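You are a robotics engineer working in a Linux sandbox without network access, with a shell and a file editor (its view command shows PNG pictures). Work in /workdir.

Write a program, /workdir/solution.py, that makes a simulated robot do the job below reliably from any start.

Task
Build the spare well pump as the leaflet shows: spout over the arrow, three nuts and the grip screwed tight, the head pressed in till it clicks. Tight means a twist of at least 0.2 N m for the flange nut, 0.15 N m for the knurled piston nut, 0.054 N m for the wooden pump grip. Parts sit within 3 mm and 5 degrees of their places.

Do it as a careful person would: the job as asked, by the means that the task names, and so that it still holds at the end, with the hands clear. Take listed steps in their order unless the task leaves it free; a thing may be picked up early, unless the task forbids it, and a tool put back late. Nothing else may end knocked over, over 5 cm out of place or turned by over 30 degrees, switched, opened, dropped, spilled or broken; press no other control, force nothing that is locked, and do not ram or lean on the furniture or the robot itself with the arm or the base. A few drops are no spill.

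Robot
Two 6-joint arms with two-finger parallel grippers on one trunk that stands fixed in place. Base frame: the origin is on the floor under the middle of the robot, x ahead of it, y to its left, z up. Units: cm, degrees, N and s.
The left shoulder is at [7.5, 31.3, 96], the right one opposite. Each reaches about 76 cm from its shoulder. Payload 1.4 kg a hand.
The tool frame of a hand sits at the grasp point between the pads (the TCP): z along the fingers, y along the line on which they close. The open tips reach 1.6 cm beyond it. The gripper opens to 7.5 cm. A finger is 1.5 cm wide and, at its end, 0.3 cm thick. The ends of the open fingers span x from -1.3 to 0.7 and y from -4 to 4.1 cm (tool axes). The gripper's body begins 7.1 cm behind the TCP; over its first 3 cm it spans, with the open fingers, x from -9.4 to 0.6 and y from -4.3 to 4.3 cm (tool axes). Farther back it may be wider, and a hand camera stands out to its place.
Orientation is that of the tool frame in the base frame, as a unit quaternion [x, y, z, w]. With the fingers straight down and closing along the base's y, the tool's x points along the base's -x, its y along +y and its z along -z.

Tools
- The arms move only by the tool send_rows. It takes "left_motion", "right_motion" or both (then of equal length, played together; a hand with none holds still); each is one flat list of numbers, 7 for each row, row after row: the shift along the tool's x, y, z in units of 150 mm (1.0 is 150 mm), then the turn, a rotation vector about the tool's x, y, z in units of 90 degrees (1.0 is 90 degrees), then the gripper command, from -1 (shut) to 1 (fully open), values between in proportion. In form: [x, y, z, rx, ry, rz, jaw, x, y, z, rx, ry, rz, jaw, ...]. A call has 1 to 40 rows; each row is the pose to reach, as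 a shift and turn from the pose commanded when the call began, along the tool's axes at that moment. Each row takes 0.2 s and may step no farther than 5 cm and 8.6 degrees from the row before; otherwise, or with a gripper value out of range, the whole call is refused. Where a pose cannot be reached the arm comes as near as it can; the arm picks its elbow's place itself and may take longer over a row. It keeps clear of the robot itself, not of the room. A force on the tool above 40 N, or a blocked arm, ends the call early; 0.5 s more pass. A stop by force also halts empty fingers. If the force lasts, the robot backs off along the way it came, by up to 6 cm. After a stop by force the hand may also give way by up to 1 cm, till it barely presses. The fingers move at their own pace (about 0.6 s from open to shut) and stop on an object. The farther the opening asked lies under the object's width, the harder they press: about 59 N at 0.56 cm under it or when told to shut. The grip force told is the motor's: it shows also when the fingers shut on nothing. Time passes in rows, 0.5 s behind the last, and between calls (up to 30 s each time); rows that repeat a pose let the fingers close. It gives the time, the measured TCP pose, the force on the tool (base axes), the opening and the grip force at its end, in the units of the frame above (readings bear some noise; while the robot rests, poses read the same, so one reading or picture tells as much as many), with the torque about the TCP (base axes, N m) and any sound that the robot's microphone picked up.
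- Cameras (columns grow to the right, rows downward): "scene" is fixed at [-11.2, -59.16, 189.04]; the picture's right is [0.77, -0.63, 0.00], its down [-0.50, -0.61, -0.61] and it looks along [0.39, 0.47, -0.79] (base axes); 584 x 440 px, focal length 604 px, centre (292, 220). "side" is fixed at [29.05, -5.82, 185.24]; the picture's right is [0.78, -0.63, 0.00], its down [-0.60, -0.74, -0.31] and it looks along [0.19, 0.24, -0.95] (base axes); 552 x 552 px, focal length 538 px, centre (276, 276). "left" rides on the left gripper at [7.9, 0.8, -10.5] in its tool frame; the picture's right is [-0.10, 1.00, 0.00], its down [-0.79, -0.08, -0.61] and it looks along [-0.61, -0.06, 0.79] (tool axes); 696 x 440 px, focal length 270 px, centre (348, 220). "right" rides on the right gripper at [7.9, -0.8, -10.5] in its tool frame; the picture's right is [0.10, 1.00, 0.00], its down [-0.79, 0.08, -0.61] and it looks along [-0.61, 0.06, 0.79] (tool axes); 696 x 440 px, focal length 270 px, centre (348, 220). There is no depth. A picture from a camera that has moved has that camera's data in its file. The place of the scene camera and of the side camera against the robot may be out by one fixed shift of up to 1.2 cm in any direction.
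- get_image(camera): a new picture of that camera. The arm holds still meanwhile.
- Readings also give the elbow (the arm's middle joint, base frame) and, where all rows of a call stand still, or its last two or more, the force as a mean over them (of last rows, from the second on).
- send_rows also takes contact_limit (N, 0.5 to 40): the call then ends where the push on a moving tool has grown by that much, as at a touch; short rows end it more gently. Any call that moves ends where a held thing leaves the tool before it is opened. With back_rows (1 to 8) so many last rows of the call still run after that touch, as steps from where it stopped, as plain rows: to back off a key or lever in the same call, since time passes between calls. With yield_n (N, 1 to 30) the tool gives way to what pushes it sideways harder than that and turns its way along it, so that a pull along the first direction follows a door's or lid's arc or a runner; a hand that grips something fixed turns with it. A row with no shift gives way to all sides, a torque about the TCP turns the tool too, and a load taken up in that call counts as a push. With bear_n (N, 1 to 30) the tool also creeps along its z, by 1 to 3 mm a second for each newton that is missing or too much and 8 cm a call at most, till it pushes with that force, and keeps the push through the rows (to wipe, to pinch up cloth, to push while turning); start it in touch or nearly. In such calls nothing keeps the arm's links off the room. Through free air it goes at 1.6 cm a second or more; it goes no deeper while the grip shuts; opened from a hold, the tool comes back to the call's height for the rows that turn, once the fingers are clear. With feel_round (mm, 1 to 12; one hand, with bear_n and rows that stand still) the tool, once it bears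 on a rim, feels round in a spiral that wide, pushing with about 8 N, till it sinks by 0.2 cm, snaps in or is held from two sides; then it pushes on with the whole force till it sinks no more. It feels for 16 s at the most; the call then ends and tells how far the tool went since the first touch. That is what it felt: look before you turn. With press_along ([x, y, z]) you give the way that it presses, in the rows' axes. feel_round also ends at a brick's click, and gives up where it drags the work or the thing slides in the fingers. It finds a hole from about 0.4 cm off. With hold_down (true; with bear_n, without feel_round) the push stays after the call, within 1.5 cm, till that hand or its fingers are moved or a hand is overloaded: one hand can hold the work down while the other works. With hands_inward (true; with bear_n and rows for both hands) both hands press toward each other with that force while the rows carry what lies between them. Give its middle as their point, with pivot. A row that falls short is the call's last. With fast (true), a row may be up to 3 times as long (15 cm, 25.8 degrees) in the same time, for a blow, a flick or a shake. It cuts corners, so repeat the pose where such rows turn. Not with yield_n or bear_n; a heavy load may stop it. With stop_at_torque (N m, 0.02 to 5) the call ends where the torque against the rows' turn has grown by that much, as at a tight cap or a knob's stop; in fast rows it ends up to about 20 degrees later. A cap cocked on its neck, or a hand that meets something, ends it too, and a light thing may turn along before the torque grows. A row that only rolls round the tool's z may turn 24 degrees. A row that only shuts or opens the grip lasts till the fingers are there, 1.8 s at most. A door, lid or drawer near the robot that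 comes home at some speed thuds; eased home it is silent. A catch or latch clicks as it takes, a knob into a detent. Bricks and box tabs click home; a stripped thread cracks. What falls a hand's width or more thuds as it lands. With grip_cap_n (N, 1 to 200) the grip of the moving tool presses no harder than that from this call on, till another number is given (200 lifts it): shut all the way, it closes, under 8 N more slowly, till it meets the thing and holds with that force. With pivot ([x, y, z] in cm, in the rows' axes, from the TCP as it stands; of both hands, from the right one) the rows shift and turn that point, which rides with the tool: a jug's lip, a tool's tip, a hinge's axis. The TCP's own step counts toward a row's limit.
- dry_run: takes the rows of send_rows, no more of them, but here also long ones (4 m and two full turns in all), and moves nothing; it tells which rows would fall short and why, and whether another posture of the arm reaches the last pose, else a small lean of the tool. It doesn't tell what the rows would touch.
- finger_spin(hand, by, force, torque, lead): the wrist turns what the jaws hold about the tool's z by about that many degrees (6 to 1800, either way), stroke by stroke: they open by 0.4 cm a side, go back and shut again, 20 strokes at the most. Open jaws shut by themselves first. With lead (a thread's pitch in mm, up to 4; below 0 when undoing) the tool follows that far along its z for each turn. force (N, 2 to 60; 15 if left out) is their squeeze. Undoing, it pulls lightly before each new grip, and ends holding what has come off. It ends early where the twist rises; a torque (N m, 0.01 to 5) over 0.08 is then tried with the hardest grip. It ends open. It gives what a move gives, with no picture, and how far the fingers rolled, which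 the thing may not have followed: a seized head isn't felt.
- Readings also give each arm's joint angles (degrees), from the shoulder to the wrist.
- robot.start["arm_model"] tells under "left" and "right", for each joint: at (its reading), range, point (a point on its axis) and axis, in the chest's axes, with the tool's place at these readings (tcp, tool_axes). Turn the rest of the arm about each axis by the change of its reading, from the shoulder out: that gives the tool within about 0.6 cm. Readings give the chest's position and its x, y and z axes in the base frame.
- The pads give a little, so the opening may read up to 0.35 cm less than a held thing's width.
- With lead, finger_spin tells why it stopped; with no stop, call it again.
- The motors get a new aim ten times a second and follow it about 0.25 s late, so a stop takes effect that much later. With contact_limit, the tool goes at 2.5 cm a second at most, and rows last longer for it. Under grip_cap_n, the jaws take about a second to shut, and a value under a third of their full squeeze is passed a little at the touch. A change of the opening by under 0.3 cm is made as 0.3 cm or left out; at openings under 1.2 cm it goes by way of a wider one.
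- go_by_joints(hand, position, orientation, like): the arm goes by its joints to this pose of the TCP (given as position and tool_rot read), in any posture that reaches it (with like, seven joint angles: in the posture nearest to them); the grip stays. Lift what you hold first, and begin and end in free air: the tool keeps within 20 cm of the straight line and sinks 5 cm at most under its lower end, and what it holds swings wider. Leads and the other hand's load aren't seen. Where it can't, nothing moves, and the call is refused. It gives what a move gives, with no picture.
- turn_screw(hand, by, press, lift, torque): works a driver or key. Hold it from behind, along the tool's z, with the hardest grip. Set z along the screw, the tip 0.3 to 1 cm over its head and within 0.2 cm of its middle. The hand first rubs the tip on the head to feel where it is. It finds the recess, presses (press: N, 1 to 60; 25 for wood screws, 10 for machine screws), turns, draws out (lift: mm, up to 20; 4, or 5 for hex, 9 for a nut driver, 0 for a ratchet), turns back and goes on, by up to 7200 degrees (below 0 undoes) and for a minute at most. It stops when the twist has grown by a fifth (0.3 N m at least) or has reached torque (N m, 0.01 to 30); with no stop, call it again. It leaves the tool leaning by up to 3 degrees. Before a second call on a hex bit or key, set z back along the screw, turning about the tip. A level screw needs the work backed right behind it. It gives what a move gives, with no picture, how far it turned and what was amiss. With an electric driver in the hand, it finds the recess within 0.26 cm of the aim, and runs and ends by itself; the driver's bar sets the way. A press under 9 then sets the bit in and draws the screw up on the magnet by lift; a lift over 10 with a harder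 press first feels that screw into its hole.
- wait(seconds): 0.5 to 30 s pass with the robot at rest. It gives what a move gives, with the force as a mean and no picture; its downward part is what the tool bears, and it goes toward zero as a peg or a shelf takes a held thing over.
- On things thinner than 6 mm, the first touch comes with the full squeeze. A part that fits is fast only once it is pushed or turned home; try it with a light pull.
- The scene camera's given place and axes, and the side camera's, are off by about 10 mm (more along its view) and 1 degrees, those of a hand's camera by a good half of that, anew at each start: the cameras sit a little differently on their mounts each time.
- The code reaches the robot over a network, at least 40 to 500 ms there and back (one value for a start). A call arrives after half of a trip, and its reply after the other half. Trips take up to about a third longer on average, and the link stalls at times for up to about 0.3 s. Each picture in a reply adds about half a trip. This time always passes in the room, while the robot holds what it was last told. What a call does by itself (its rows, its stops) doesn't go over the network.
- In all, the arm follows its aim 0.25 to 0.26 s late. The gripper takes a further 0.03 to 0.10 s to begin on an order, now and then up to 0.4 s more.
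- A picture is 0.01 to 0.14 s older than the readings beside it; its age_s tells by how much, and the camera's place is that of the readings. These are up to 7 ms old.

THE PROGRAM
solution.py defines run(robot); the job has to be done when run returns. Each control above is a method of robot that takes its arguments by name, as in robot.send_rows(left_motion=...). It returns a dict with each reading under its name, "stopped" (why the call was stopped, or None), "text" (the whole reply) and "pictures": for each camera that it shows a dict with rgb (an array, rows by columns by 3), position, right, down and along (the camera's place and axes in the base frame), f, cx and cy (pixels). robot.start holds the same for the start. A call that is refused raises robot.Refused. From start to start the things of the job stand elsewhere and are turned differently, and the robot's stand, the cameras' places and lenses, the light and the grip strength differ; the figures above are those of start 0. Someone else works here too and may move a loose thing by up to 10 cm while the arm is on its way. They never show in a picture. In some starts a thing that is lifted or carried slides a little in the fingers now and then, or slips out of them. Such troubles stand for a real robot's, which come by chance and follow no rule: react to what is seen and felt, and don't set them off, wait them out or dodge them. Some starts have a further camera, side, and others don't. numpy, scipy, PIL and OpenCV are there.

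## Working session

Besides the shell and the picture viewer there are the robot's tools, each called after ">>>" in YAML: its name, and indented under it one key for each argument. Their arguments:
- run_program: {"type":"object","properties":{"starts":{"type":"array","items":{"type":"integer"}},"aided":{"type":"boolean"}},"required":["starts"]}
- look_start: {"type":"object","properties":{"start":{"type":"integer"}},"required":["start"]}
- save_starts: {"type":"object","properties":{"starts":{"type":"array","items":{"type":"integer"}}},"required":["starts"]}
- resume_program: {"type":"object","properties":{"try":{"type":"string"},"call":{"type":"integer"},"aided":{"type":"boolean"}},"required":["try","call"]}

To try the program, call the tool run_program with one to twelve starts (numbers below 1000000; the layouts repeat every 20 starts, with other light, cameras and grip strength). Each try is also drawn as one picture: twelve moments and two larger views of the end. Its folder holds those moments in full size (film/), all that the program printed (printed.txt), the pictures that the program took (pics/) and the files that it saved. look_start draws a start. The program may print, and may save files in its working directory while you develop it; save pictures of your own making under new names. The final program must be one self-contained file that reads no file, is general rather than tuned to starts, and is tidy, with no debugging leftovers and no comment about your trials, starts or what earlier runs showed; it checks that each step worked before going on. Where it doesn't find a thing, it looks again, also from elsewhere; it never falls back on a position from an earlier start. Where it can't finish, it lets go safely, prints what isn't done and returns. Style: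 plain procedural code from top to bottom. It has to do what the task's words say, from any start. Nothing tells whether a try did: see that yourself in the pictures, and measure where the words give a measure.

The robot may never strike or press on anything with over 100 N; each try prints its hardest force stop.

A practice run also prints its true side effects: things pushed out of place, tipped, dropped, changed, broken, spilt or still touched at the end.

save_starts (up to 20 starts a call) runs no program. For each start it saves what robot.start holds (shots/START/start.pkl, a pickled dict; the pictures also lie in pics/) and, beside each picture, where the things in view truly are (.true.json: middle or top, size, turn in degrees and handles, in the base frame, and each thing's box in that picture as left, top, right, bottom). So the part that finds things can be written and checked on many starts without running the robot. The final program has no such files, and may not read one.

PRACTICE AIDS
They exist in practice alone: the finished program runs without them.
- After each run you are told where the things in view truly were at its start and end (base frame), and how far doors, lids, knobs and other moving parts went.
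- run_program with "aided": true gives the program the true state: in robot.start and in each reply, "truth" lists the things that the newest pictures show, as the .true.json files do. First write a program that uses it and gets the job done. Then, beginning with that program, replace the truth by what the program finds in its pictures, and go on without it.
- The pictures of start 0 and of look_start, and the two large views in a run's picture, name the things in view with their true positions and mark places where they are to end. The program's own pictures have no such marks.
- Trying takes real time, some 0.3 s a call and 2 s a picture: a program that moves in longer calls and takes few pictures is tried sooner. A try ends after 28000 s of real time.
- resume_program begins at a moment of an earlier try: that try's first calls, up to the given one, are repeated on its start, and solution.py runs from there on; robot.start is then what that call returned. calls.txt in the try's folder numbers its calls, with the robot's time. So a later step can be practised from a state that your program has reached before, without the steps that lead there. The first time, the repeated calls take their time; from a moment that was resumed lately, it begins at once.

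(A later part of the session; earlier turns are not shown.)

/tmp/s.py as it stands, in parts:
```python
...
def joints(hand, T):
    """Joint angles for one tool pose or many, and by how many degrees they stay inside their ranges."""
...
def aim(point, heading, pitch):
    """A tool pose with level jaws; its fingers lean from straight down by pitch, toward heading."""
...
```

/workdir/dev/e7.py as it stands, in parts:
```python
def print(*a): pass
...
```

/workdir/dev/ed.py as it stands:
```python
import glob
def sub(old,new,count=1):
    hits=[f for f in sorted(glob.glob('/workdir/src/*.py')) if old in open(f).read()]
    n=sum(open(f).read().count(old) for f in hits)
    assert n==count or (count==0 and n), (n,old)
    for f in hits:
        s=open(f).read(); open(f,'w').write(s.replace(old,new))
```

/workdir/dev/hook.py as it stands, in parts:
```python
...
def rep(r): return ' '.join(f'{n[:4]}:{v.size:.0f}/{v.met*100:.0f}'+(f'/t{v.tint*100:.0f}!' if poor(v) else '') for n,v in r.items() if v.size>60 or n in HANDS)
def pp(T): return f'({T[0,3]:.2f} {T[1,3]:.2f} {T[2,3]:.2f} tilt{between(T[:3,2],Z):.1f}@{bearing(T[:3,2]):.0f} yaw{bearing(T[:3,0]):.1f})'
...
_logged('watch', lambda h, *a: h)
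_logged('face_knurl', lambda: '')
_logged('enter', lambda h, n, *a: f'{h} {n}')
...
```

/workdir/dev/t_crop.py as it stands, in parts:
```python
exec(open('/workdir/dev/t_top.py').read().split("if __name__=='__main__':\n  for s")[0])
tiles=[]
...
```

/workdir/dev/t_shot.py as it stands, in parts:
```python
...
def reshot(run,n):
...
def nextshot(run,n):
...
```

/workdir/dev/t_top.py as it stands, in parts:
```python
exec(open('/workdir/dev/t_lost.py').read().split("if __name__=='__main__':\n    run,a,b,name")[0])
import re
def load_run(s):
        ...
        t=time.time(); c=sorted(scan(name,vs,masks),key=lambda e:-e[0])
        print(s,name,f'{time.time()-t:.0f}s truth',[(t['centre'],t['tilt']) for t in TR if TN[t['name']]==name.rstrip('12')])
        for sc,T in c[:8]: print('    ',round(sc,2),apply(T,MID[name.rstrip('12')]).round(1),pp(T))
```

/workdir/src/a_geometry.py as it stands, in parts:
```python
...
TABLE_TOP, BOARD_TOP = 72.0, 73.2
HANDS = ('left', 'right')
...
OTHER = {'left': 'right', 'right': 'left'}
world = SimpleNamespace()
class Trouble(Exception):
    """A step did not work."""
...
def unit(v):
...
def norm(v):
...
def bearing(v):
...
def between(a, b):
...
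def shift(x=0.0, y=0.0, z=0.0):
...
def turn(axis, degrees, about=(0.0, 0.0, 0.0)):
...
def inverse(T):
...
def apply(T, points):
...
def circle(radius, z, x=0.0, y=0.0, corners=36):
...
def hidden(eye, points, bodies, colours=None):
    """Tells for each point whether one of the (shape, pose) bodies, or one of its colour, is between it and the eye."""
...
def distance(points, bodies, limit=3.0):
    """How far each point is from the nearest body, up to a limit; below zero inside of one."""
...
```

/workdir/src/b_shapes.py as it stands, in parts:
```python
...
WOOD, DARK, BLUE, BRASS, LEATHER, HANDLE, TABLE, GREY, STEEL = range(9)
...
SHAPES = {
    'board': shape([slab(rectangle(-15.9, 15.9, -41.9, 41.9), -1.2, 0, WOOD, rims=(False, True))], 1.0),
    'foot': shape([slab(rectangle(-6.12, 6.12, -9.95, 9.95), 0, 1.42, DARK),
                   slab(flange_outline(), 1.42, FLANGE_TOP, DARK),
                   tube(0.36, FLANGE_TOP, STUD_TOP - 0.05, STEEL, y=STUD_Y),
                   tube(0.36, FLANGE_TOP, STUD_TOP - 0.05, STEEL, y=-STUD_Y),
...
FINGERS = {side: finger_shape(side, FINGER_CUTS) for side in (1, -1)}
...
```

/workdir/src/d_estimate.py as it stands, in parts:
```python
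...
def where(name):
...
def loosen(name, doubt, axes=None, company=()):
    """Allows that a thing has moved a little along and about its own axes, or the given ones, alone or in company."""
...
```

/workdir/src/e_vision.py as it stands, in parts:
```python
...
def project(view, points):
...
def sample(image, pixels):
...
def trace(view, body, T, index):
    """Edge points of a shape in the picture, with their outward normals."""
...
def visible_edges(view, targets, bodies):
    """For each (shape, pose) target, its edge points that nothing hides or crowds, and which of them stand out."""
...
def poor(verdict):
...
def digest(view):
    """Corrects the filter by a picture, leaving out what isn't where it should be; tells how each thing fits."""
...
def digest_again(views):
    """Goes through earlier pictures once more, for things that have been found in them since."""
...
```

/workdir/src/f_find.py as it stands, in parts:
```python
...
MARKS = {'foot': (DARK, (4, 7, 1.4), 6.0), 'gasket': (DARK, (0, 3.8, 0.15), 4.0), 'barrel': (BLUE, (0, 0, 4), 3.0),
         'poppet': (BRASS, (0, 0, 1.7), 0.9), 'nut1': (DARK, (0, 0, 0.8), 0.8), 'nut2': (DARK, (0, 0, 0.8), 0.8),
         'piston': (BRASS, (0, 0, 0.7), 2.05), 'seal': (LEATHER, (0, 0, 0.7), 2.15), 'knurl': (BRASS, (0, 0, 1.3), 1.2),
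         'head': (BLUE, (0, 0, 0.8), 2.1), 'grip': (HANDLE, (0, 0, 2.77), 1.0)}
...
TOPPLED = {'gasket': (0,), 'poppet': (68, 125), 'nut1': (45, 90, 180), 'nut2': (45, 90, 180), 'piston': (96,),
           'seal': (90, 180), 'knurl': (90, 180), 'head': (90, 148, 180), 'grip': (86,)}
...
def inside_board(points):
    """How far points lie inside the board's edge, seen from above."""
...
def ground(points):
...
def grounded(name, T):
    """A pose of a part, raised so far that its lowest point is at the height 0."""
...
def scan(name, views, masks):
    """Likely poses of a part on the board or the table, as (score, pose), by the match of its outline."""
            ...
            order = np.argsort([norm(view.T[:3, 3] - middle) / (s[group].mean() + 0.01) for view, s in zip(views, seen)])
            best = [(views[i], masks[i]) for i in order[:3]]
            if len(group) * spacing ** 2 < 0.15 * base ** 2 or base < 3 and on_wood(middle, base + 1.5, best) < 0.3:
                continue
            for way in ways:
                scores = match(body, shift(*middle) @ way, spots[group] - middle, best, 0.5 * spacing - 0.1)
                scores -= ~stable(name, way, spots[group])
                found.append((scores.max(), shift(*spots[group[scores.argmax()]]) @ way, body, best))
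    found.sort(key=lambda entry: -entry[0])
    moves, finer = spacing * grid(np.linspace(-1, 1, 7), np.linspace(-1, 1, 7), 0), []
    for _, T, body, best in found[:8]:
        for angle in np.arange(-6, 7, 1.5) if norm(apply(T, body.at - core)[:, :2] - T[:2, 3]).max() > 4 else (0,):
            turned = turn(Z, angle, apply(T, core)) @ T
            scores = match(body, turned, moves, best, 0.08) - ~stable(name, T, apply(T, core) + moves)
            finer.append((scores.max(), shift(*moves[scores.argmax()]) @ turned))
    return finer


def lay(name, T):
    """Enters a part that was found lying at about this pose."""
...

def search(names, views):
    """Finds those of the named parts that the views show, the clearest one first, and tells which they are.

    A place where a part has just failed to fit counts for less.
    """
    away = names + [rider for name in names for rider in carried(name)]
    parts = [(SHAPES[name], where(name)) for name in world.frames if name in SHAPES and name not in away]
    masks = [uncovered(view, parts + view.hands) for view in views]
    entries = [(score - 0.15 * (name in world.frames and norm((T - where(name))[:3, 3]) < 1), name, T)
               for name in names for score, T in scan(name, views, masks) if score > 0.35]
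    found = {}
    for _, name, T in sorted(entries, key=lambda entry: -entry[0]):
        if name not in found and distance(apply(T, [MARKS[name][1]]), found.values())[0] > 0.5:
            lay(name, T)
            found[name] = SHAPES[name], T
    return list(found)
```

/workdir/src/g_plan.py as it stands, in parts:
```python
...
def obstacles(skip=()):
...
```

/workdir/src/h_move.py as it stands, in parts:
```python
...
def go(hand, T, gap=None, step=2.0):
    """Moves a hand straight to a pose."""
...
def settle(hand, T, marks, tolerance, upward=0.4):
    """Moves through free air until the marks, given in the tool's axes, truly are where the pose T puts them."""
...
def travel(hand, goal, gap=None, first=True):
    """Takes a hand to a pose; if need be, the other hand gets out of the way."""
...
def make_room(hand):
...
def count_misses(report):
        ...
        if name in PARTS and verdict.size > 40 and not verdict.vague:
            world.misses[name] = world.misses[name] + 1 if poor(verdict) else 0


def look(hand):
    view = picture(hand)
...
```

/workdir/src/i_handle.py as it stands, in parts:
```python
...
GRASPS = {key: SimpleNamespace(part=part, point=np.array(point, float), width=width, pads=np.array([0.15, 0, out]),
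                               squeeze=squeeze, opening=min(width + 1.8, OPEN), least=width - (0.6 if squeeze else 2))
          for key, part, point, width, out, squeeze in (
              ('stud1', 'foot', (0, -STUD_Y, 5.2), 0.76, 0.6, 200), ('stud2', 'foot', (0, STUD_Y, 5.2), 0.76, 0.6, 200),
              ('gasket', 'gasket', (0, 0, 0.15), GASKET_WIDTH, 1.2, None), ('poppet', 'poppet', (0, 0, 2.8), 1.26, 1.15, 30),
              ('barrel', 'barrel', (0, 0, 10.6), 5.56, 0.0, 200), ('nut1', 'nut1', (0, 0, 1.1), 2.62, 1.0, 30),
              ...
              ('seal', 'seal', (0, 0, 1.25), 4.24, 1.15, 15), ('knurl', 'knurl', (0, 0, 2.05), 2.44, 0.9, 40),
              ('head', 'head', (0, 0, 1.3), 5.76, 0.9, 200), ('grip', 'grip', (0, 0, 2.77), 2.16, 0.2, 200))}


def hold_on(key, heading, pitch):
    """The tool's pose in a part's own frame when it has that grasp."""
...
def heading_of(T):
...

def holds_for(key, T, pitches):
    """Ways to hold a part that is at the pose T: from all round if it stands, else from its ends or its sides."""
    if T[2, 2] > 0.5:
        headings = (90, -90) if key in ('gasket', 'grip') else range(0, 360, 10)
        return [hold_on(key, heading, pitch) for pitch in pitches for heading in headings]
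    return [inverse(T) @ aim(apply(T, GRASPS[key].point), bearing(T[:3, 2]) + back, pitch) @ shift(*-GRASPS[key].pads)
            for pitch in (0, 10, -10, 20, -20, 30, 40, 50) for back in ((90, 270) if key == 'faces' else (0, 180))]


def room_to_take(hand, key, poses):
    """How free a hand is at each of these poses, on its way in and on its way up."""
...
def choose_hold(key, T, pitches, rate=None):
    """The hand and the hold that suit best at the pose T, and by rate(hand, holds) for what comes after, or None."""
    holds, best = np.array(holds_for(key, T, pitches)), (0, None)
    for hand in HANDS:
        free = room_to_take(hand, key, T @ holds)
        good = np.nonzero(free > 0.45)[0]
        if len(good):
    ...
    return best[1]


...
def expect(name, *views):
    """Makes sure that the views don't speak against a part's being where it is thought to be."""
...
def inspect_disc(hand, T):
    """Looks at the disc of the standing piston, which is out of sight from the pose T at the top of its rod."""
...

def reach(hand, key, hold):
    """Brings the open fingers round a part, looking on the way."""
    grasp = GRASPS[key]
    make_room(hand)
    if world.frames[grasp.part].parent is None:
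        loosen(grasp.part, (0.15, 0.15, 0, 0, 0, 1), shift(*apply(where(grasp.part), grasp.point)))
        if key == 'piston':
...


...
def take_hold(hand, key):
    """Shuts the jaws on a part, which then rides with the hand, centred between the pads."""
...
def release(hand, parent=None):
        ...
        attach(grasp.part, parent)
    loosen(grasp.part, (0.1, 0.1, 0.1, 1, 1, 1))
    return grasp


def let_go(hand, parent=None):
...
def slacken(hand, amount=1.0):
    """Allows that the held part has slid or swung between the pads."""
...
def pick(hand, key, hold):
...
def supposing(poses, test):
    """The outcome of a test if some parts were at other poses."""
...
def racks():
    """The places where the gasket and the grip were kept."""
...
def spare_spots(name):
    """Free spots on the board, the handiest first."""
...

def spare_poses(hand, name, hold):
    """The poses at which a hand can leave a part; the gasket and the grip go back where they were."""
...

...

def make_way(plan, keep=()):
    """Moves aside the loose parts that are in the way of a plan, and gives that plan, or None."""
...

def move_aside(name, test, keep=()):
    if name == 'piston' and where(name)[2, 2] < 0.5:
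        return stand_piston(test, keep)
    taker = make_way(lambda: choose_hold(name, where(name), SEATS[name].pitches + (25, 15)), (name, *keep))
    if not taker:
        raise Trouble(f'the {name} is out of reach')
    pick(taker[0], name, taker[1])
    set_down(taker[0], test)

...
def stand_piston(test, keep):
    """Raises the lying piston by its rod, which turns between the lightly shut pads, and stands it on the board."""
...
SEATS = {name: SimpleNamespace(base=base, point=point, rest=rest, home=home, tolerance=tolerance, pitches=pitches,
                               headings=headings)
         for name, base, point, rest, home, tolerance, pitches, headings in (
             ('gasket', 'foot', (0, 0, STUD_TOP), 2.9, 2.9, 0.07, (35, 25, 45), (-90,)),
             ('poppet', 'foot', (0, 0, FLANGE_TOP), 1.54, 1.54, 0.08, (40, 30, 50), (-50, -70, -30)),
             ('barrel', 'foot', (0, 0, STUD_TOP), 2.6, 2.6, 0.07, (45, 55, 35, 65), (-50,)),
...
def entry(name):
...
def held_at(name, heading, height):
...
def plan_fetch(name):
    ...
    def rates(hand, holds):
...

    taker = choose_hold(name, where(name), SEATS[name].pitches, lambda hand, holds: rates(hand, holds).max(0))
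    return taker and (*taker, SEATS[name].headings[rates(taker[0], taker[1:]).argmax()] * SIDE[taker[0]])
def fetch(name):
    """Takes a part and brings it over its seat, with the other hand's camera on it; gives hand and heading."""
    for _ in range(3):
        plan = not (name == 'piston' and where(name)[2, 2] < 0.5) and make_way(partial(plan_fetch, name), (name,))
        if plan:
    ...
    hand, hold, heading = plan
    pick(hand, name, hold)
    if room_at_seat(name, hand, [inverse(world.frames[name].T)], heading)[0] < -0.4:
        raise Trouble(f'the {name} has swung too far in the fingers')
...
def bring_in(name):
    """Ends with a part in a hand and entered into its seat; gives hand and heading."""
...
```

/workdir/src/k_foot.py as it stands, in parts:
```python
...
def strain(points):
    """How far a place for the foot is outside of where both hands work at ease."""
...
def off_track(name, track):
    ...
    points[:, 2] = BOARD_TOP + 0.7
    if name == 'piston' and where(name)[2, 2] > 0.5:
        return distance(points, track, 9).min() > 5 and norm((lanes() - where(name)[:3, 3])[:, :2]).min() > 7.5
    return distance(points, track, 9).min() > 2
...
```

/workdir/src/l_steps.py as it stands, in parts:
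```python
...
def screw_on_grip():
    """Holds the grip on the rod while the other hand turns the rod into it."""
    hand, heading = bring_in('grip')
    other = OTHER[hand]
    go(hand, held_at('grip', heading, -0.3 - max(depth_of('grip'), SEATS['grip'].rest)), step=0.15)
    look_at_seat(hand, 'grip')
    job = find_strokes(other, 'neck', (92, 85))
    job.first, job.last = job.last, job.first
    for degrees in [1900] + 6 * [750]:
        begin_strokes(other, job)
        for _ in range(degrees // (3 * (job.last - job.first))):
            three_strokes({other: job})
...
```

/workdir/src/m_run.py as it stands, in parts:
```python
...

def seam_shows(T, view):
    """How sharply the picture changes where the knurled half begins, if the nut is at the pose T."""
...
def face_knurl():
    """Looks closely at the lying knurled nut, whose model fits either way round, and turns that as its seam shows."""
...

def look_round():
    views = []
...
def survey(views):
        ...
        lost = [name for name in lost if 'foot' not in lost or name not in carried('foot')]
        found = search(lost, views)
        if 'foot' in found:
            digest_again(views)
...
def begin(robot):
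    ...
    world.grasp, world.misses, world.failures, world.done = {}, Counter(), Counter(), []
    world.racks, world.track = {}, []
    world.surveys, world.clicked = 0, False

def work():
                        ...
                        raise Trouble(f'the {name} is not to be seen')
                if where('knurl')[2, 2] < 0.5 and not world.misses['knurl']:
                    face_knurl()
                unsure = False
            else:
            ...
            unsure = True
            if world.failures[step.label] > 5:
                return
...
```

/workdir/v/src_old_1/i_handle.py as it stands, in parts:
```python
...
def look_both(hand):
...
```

```bash
cd /workdir/dev; PYTHONPATH=.:$PYTHONPATH python - <<'E'
from ed import sub
# search with priors
sub('''def search(names, views):
    """Finds those of the named parts that the views show, the clearest one first, and tells which they are.

    A place where a part has just failed to fit counts for less.
    """
''','''def detour(name, T, distrust):
    """What speaks against a find: that the part has just failed to fit there, or was last seen far from there."""
    if name not in world.frames:
        return 0.0
    far = norm(T[:2, 3] - world.seen.get(name, where(name))[:2, 3])
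    return distrust * (norm((T - where(name))[:3, 3]) < 1) + 0.004 * far - 0.005 * min(inside_board(T[:3, 3]), 0)


def search(names, views, distrust=0.15):
    """Finds those of the named parts that the views show, the likeliest one first, and tells which they are."""
''')
sub('''    entries = [(score - 0.15 * (name in world.frames and norm((T - where(name))[:3, 3]) < 1), name, T)
               for name in names for score, T in scan(name, views, masks) if score > 0.35]
''','''    entries = [(score - detour(name, T, distrust), name, T)
               for name in names for score, T in scan(name, views, masks) if score > 0.35]
''')
sub('''    found.sort(key=lambda entry: -entry[0])
    moves, finer''','''    found.sort(key=lambda entry: detour(name, entry[1] @ shift(*core), 0) - entry[0])
    moves, finer''')
sub("found.sort(key=lambda entry: detour(name, entry[1] @ shift(*core), 0) - entry[0])","found.sort(key=lambda entry: detour(name, entry[1], 0) - entry[0])")
sub("    for _, T, body, best in found[:8]:","    for _, T, body, best in found[:16 if name in world.frames else 8]:")
sub('''            world.misses[name] = world.misses[name] + 1 if poor(verdict) else 0
''','''            world.misses[name] = world.misses[name] + 1 if poor(verdict) else 0
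            if verdict.met > 0.85 and verdict.size > 100 and not poor(verdict):
                world.seen[name] = where(name)
''')
sub('''    loosen(grasp.part, (0.1, 0.1, 0.1, 1, 1, 1))
    return grasp''','''    loosen(grasp.part, (0.1, 0.1, 0.1, 1, 1, 1))
    world.seen[grasp.part] = where(grasp.part)
    return grasp''')
sub("    world.racks, world.track = {}, []\n","    world.racks, world.track, world.seen, world.doubtful = {}, [], {}, set()\n")
# examine
s=open('/workdir/src/m_run.py').read()
a=s.index('def seam_shows'); b=s.index('def look_round')
s=s[:a]+'''def telltale(name, T, view):
    """How clearly a picture shows the grip's socket, the knurled nut's seam or the seal's inner rim at the pose T."""
    if name == 'grip':
        rings = apply(T, [circle(0.88, z) for z in np.linspace(0.2, 1.2, 6)])
        signs = 0.5 - view.colours[sample(view.tone, project(view, rings)[0])][..., [WOOD, TABLE, HANDLE]].sum(-1)
    else:
        cuts = [(1.22, z) for z in np.linspace(1.04, 1.29, 6)] if name == 'knurl' else [(r, 1.37) for r in np.linspace(1.6, 1.95, 6)]
        rings = apply(T, [circle(*cut) for cut in cuts])
        tones = cv2.remap(view.tone, project(view, rings)[0].astype(np.float32), None, cv2.INTER_LINEAR)
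        signs = norm(np.diff(tones, axis=0, prepend=tones[:1])) - 0.012
    bodies = view.hands + obstacles([name]) + [(SHAPES[name], T), (SHAPES['board'], where('board'))]
    return signs.ravel()[~hidden(view.T[:3, 3], rings.reshape(-1, 3), bodies)].sum()


def examine(name):
    """Looks closely from two sides at a part that has fallen or was let go at a slant, to tell how it lies."""
    middle, views, across = apply(where(name), MARKS[name][1]), [], None
    hand = 'left' if middle[1] > 0 else 'right'
    world.doubtful.discard(name)
    world.covered.add(name)
    make_room(hand)
    for _ in range(2):
        watch(hand, middle, across)
        views.append(look(hand))
        across = unit((middle - views[0].T[:3, 3]) * (1, 1, 0))
    world.covered.discard(name)
    world.seen[name] = where(name)
    search([name], views, 0)
    T, core = where(name), np.array(MARKS[name][1])
    lying = abs(T[2, 2]) < 0.5
    if name in ('knurl', 'seal') or name == 'grip' and lying:
        ways = T, turn(Z, 180, apply(T, core)) @ T if lying else T @ turn(Y, 180, core)
        lay(name, max(ways, key=lambda T: sum(telltale(name, T, view) for view in views) + 0.3 * T[2, 2]))
    for view, report in zip(views, digest_again(views)):
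        view.report = report
    expect(name, *views)


'''+s[b:]
open('/workdir/src/m_run.py','w').write(s)
sub('''        found = search(lost, views)
''','''        known, found = set(world.frames), search(lost, views)
        world.doubtful |= {name for name in found if name not in ('foot', 'barrel', 'piston')
                           and (name in known or where(name)[2, 2] < 0.5)}
''')
sub('''                if where('knurl')[2, 2] < 0.5 and not world.misses['knurl']:
                    face_knurl()
''','''                for name in sorted(world.doubtful):
                    examine(name)
''')
sub("if world.failures[step.label] > 5:","if world.failures[step.label] > 7:")
# holds
sub('''              ('head', 'head', (0, 0, 1.3), 5.76, 0.9, 200), ('grip', 'grip', (0, 0, 2.77), 2.16, 0.2, 200))}
''','''              ('head', 'head', (0, 0, 1.3), 5.76, 0.9, 200), ('grip', 'grip', (0, 0, 2.77), 2.16, 0.2, 200),
              ('socket', 'grip', (0, 0, 0.45), 1.72, 1.2, 200))}
''')
sub('''def holds_for(key, T, pitches):
    """Ways to hold a part that is at the pose T: from all round if it stands, else from its ends or its sides."""
    if T[2, 2] > 0.5:
        headings = (90, -90) if key in ('gasket', 'grip') else range(0, 360, 10)
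        return [hold_on(key, heading, pitch) for pitch in pitches for heading in headings]
    return [inverse(T) @ aim(apply(T, GRASPS[key].point), bearing(T[:3, 2]) + back, pitch) @ shift(*-GRASPS[key].pads)
            for pitch in (0, 10, -10, 20, -20, 30, 40, 50) for back in ((90, 270) if key == 'faces' else (0, 180))]
''','''def lies(name):
    return where(name)[2, 2] < 0.5


def grasp_for(name):
    return 'socket' if name == 'grip' and lies(name) else name


def pitches_for(name):
    """The pitches against a part's own axis at which it is taken to be fitted."""
    if name in ('knurl', 'grip') and lies(name):
        return 90, -90, 95, 80, -80, 100, -100, 70, 110
    return (5,) if name == 'gasket' and off_rack() else SEATS[name].pitches


def off_rack():
    """Tells whether the gasket lies flat on the board or the table."""
    return where('gasket')[2, 3] < ground(where('gasket')[:3, 3]) + 0.4


def fits_fingers(key, hold):
    """Tells whether the fingers touch a part only where they grasp it."""
    points = [apply(hold @ shift(y=side * (GRASPS[key].width / 2 + 0.25)), FINGERS[side].at) for side in (1, -1)]
    return distance(np.vstack(points), [(SHAPES[GRASPS[key].part], np.eye(4))]).min() > 0.05


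def holds_for(key, T, pitches):
    """Ways to hold a part that is at the pose T, with the fingertips no lower than what it lies on."""
    grasp = GRASPS[key]
    point = apply(T, grasp.point)
    if key in ('shank', 'faces'):
        return [inverse(T) @ aim(point, bearing(T[:3, 2]) + back, pitch) @ shift(*-grasp.pads)
                for pitch in (0, 10, -10, 20, -20, 30, 40, 50) for back in ((90, 270) if key == 'faces' else (0, 180))]
    headings = (90, -90) if key in ('gasket', 'grip') else range(0, 360, 10)
    holds = [hold_on(key, heading, pitch) for pitch in pitches for heading in headings]
    if T[2, 2] < 0.8:
        holds = [hold for hold in holds if abs((T @ hold)[2, 1]) < 0.25 and fits_fingers(key, hold)]
    lowest = ground(point) + 1.6 - grasp.pads[2] + (0.05 if key == 'gasket' else 0.45)
    return [shift(*max(lowest - point[2], 0) * T[2, :3]) @ hold for hold in holds]
''')
sub('''    for hand in HANDS:
        free = room_to_take(hand, key, T @ holds)
''','''    for hand in HANDS if len(holds) else ():
        free = room_to_take(hand, key, T @ holds)
''')
sub('''    reach(hand, key, hold)
    take_hold(hand, key)
    go(hand, shift(z=3.5) @ where(hand))
''','''    reach(hand, key, hold)
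    if key == 'gasket' and off_rack():
        go(hand, shift(z=-0.3) @ where(hand))
    take_hold(hand, key)
    go(hand, shift(z=3.5) @ where(hand))
''')
s=open('/workdir/src/i_handle.py').read()
a=s.index('def spare_poses'); b=s.index('def make_way')
s=s[:a]+'''def spare_poses(hand, name, hold, racked):
    """The level frames over which a hand can leave a part: on free spots, or where it was kept."""
    if racked:
        sets = [[world.racks[name] @ turn(Z, angle) for angle in (90, -90)]]
    else:
        sets = ([shift(*spot) @ turn(Z, angle) for angle in range(0, 360, 15)] for spot in spare_spots(name))
    choices = []
    for poses in map(np.array, sets):
        free = room_to_take(hand, name, poses @ hold)
        if free.max() > 0.4:
            choices.append(poses[(np.minimum(free, 0.8) + joints(hand, poses @ hold)[1] / 100).argmax()])
    return choices


def set_down(hand, test=lambda: True):
    """Sets the held part down as near to upright as the hand can, and if possible so that a test passes.

    It may be let go at a slant, from which it drops into its rest.
    """
    name = world.grasp[hand].part

    def tilted(tilt):
        return grounded(name, turn(Y, tilt) @ turn(Z, -heading_of(inverse(world.frames[name].T))))

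    def hold():
        return tilted(rest + lean) @ inverse(world.frames[name].T)

    tilts = [0] + [side * tilt for tilt in TOPPLED.get(name, ()) for side in (1, -1)]
    ways = [(0, 0, True)] * (name in world.racks) + [(*way, False) for way in product(tilts, (0, 12, -12, 24, -24))]
    for rest, lean, racked in ways:
        choices = (name == 'piston' or between(hold()[:3, 2], -Z) < 65) and spare_poses(hand, name, hold(), racked)
        if choices:
            break
    else:
        raise Trouble(f'there is no place to set the {name} down')
    T = next((T for T in choices if supposing({name: T @ tilted(rest)}, test)), min(choices, key=lambda T: strain(T[:3, 3])))
    make_room(hand)
    travel(hand, shift(z=2) @ T @ hold())
    slacken(hand)
    look(hand)
    settle(hand, shift(z=0.5) @ T @ hold(), [world.grasp[hand].pads], 0.2, 1.0)
    go(hand, shift(z=-0.15) @ T @ hold(), step=0.3)
    resting = T @ tilted(rest)
    let_go(hand)
    lay(name, resting @ turn(Z, bearing((inverse(resting) @ where(name))[:3, 0]) * (name in world.racks or name == 'barrel')))
    if name == 'piston':
        inspect_disc(hand, where(hand))
    elif lean or name == 'grip' and not racked:
        examine(name)
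    else:
        expect(name, look(hand))


'''+s[b:]
open('/workdir/src/i_handle.py','w').write(s)
sub('''    resting = T @ tilted(rest)
    let_go(hand)
    lay(name, resting @ turn(Z, bearing((inverse(resting) @ where(name))[:3, 0]) * (name in world.racks or name == 'barrel')))
''','''    T = T @ tilted(rest)
    let_go(hand)
    lay(name, T)
''')
sub('''def move_aside(name, test, keep=()):
    if name == 'piston' and where(name)[2, 2] < 0.5:
        return stand_piston(test, keep)
    taker = make_way(lambda: choose_hold(name, where(name), SEATS[name].pitches + (25, 15)), (name, *keep))
    if not taker:
        raise Trouble(f'the {name} is out of reach')
    pick(taker[0], name, taker[1])
''','''def plan_lifting(name):
    """The hand and the hold with which a part can be taken and then set down the nearest to upright, or None."""
    groups = [pitches_for(name) + (25, 15) * (name != 'gasket')]
    groups += [(10 + off, 10 - off) for off in range(10, 181 if where(name)[2, 2] < 0.95 else 31, 10)]
    return next(filter(None, (choose_hold(grasp_for(name), where(name), pitches) for pitches in groups)), None)


def move_aside(name, test, keep=()):
    if name == 'piston' and lies(name):
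        return stand_piston(test, keep)
    taker = make_way(partial(plan_lifting, name), (name, *keep))
    if not taker:
        raise Trouble(f'the {name} is out of reach')
    pick(taker[0], grasp_for(name), taker[1])
''')
sub("taker = choose_hold(name, where(name), SEATS[name].pitches, lambda hand, holds: rates(hand, holds).max(0))",
    "taker = choose_hold(grasp_for(name), where(name), pitches_for(name), lambda hand, holds: rates(hand, holds).max(0))")
sub('''    for _ in range(3):
        plan = not (name == 'piston' and where(name)[2, 2] < 0.5) and make_way''','''    for _ in range(6):
        plan = not (name == 'piston' and lies(name)) and make_way''')
sub("    pick(hand, name, hold)\n    if room_at_seat","    pick(hand, grasp_for(name), hold)\n    if room_at_seat")
sub('''    hand, heading = bring_in('grip')
    other = OTHER[hand]
''','''    hand, heading = bring_in('grip')
    if world.grasp[hand] is GRASPS['socket']:
        go(hand, held_at('grip', heading, -SEATS['grip'].rest), step=0.15)
        let_go(hand, 'barrel')
        loosen('grip', (0.1, 0.1, 0.1, 2, 2, 4))
        expect('grip', *look_both(hand))
        return screw_on_grip()
    other = OTHER[hand]
''')
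sub("if name == 'piston' and where(name)[2, 2] > 0.5:\n        return distance","if name == 'piston' and not lies(name):\n        return distance")
E
grep -n "face_knurl" *.py | head; sed -i "s/_logged('face_knurl', lambda: '')/_logged('examine', lambda n: n)/" hook.py
cat > t_exa.py <<'E'
exec(open('/workdir/dev/t_top.py').read().split("if __name__=='__main__':\n  for s")[0])
tiles=[]
_tt=telltale
def telltale(n,T,v):
    x=_tt(n,T,v); print(f'       telltale {n} tilt{between(T[:3,2],Z):.0f}@{bearing(T[:3,2]):.0f} {x:.2f}'); return x
for s in sys.argv[1:]:
    run,a,b,drops,close,TR=load_run(s)
    for (n,c1,p),(_,c2,_) in zip(close[::2],close[1::2]):
        reshot(run,c1); world.seen={}; world.doubtful=set(); world.done=[]
        name=n if n!='nut' else min(('nut1','nut2'),key=lambda m:norm(where(m)[:3,3]-p) if m in world.frames else 3)
        Q=[c1,c2]
        lay(name,shift(*p)@shift(0,0,-1)); world.frames[name].T[2,3]=BOARD_TOP
        watch=lambda *a:None; make_room=lambda h:None
        def look(hand):
            v=nextshot(run,Q.pop(0)); v.report=digest(v); VS.append(v); return v
        VS=[]; t=time.time()
        try: examine(name); res='ok'
        except Trouble as e: res=str(e)
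        tr=min(TR,key=lambda t:norm(np.array(t['centre'])-p))
        print(s,name,res,pp(where(name)),'truth tilt',tr['tilt'],[rep({name:v.report[name]}) for v in VS if name in v.report],f'{time.time()-t:.0f}s')
        for v in VS:
            m=apply(where(name),MARKS[name][1]); u=project(v,m)[0]; r=int((5.2 if n=='grip' else 3.4)*v.f/project(v,m)[1])
            im=cv2.resize((v.rgb[:,:,::-1]**0.8*255).astype(np.uint8),None,fx=2,fy=2,interpolation=cv2.INTER_CUBIC)
            T=where(name); B=[(SHAPES[name],T)]
            for uu in trace(v,*B[0],visible_edges(v,B,B)[0][0]).pixels: cv2.circle(im,tuple(((uu+0.5)*2-0.5).round().astype(int)),1,(0,255,0),-1)
            im=cv2.copyMakeBorder(im,400,400,400,400,0); x,y=int(2*u[0])+400,int(2*u[1])+400; r*=2
            tiles.append(cv2.resize(im[y-r:y+r,x-r:x+r][::-1,::-1],(190,190),interpolation=cv2.INTER_AREA))
tiles+=[0*tiles[0]]*(-len(tiles)%8)
cv2.imwrite(f'/workdir/v/e{sys.argv[1]}.png',np.vstack([np.hstack(tiles[i:i+8]) for i in range(0,len(tiles),8)]))
E
(OMP_NUM_THREADS=1 python t_exa.py 6 12 > ../v/t1.txt 2>&1 &  OMP_NUM_THREADS=1 python t_exa.py 11 18 > ../v/t2.txt 2>&1; wait); cat ../v/t1.txt ../v/t2.txt; python -c "
import cv2,numpy as np
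cv2.imwrite('/workdir/v/a.png',np.vstack([cv2.imread(f'/workdir/v/e{s}.png') for s in (6,11)]))"
```

```text
hook.py:89:_logged('face_knurl', lambda: '')
6 poppet ok (44.45 24.74 74.02 tilt67.5@-130 yaw-127.0) truth tilt 68 ['poppet:317/0.95/0.99', 'poppet:307/0.98/0.95'] 2s
6 nut1 ok (45.30 8.38 74.27 tilt87.7@-173 yaw-145.8) truth tilt 45 ['nut1:193/0.81/0.52', 'nut1:192/0.64/0.95'] 2s
6 nut2 ok (40.14 5.12 73.24 tilt0.0@-9 yaw0.7) truth tilt 0 ['nut2:227/1.00/0.94', 'nut2:212/1.00/0.91'] 2s
6 head ok (50.38 -29.28 76.03 tilt147.1@77 yaw-104.0) truth tilt 148 ['head:420/0.96/0.83', 'head:551/0.95/0.82'] 2s
       telltale grip tilt86@-140 -11.50
       telltale grip tilt86@-140 -2.74
       telltale grip tilt86@40 -34.10
       telltale grip tilt86@40 -61.21
6 grip ok (57.11 -3.43 74.07 tilt86.1@-138 yaw-147.9) truth tilt 86 ['grip:407/0.96/0.56', 'grip:293/0.94/0.40'] 2s
12 poppet ok (38.01 -1.23 74.18 tilt69.5@-42 yaw-44.5) truth tilt 68 ['poppet:279/0.87/0.80', 'poppet:231/0.84/0.92'] 1s
12 nut1 ok (43.22 15.09 74.49 tilt91.9@170 yaw-15.2) truth tilt 0 ['nut1:286/0.98/0.94', 'nut1:282/0.84/0.36'] 2s
12 nut1 ok (43.20 14.92 74.51 tilt90.4@169 yaw25.3) truth tilt 90 ['nut1:215/0.98/0.92', 'nut1:218/0.96/0.85'] 2s
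       telltale knurl tilt90@96 1.83
       telltale knurl tilt90@96 -0.43
       telltale knurl tilt90@-84 -0.64
       telltale knurl tilt90@-84 -0.67
12 knurl ok (40.15 -20.17 74.31 tilt87.4@95 yaw108.0) truth tilt 90 ['knurl:214/0.96/0.97', 'knurl:253/0.96/0.98'] 1s
       telltale grip tilt86@-24 13.66
       telltale grip tilt86@-24 -13.84
       telltale grip tilt86@156 -22.93
       telltale grip tilt86@156 -62.81
12 grip ok (44.84 18.20 74.13 tilt86.5@-26 yaw-38.0) truth tilt 86 ['grip:366/0.68/0.45', 'grip:374/0.70/0.46'] 2s
11 poppet ok (47.92 32.42 74.07 tilt68.2@-118 yaw-121.1) truth tilt 68 ['poppet:290/0.93/0.88', 'poppet:223/0.99/0.99'] 2s
       telltale seal tilt180@0 0.00
       telltale seal tilt180@0 0.00
       telltale seal tilt0@180 7.96
       telltale seal tilt0@180 7.02
11 seal ok (46.79 -6.43 73.24 tilt0.1@88 yaw-5.7) truth tilt 0 ['seal:206/0.97/0.75', 'seal:255/0.89/0.64'] 2s
11 nut2 ok (43.54 2.54 73.22 tilt0.0@47 yaw1.4) truth tilt 0 ['nut2:184/0.97/0.75', 'nut2:225/0.99/0.87'] 1s
11 nut1 ok (41.08 21.70 73.18 tilt0.0@82 yaw-0.4) truth tilt 0 ['nut1:220/0.97/0.90', 'nut1:227/1.00/0.92'] 2s
       telltale grip tilt86@-32 -65.76
       telltale grip tilt86@-32 6.51
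       telltale grip tilt86@148 -14.55
       telltale grip tilt86@148 -14.96
11 grip ok (64.13 -14.57 74.07 tilt86.3@149 yaw158.6) truth tilt 86 ['grip:324/0.95/0.76', 'grip:347/0.96/0.55'] 2s
18 nut1 ok (43.02 -11.71 74.81 tilt179.1@172 yaw178.1) truth tilt 180 ['nut1:215/1.00/0.92', 'nut1:214/0.99/0.87'] 2s
18 nut2 ok (43.01 -11.77 74.76 tilt178.9@-76 yaw179.5) truth tilt 0 ['nut2:118/0.97/0.81'] 2s
Traceback (most recent call last):
  File "/workdir/dev/t_exa.py", line 27, in <module>
    tiles.append(cv2.resize(im[y-r:y+r,x-r:x+r][::-1,::-1],(190,190),interpolation=cv2.INTER_AREA))
                 ~~~~~~~~~~^^^^^^^^^^^^^^^^^^^^^^^^^^^^^^^^^^^^^^^^^^^^^^^^^^^^^^^^^^^^^^^^^^^^^^^
cv2.error: OpenCV(4.12.0) /io/opencv/modules/imgproc/src/resize.cpp:4208: error: (-215:Assertion failed) !ssize.empty() in function 'resize'

[ WARN:0@0.030] global loadsave.cpp:275 findDecoder imread_('/workdir/v/e11.png'): can't open/read file: check file path/integrity
Traceback (most recent call last):
  File "<string>", line 3, in <module>
    cv2.imwrite('/workdir/v/a.png',np.vstack([cv2.imread(f'/workdir/v/e{s}.png') for s in (6,11)]))
                                   ~~~~~~~~~^^^^^^^^^^^^^^^^^^^^^^^^^^^^^^^^^^^^^^^^^^^^^^^^^^^^^^
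ValueError: all the input arrays must have same number of dimensions, but the array at index 0 has 3 dimension(s) and the array at index 1 has 2 dimension(s)
```

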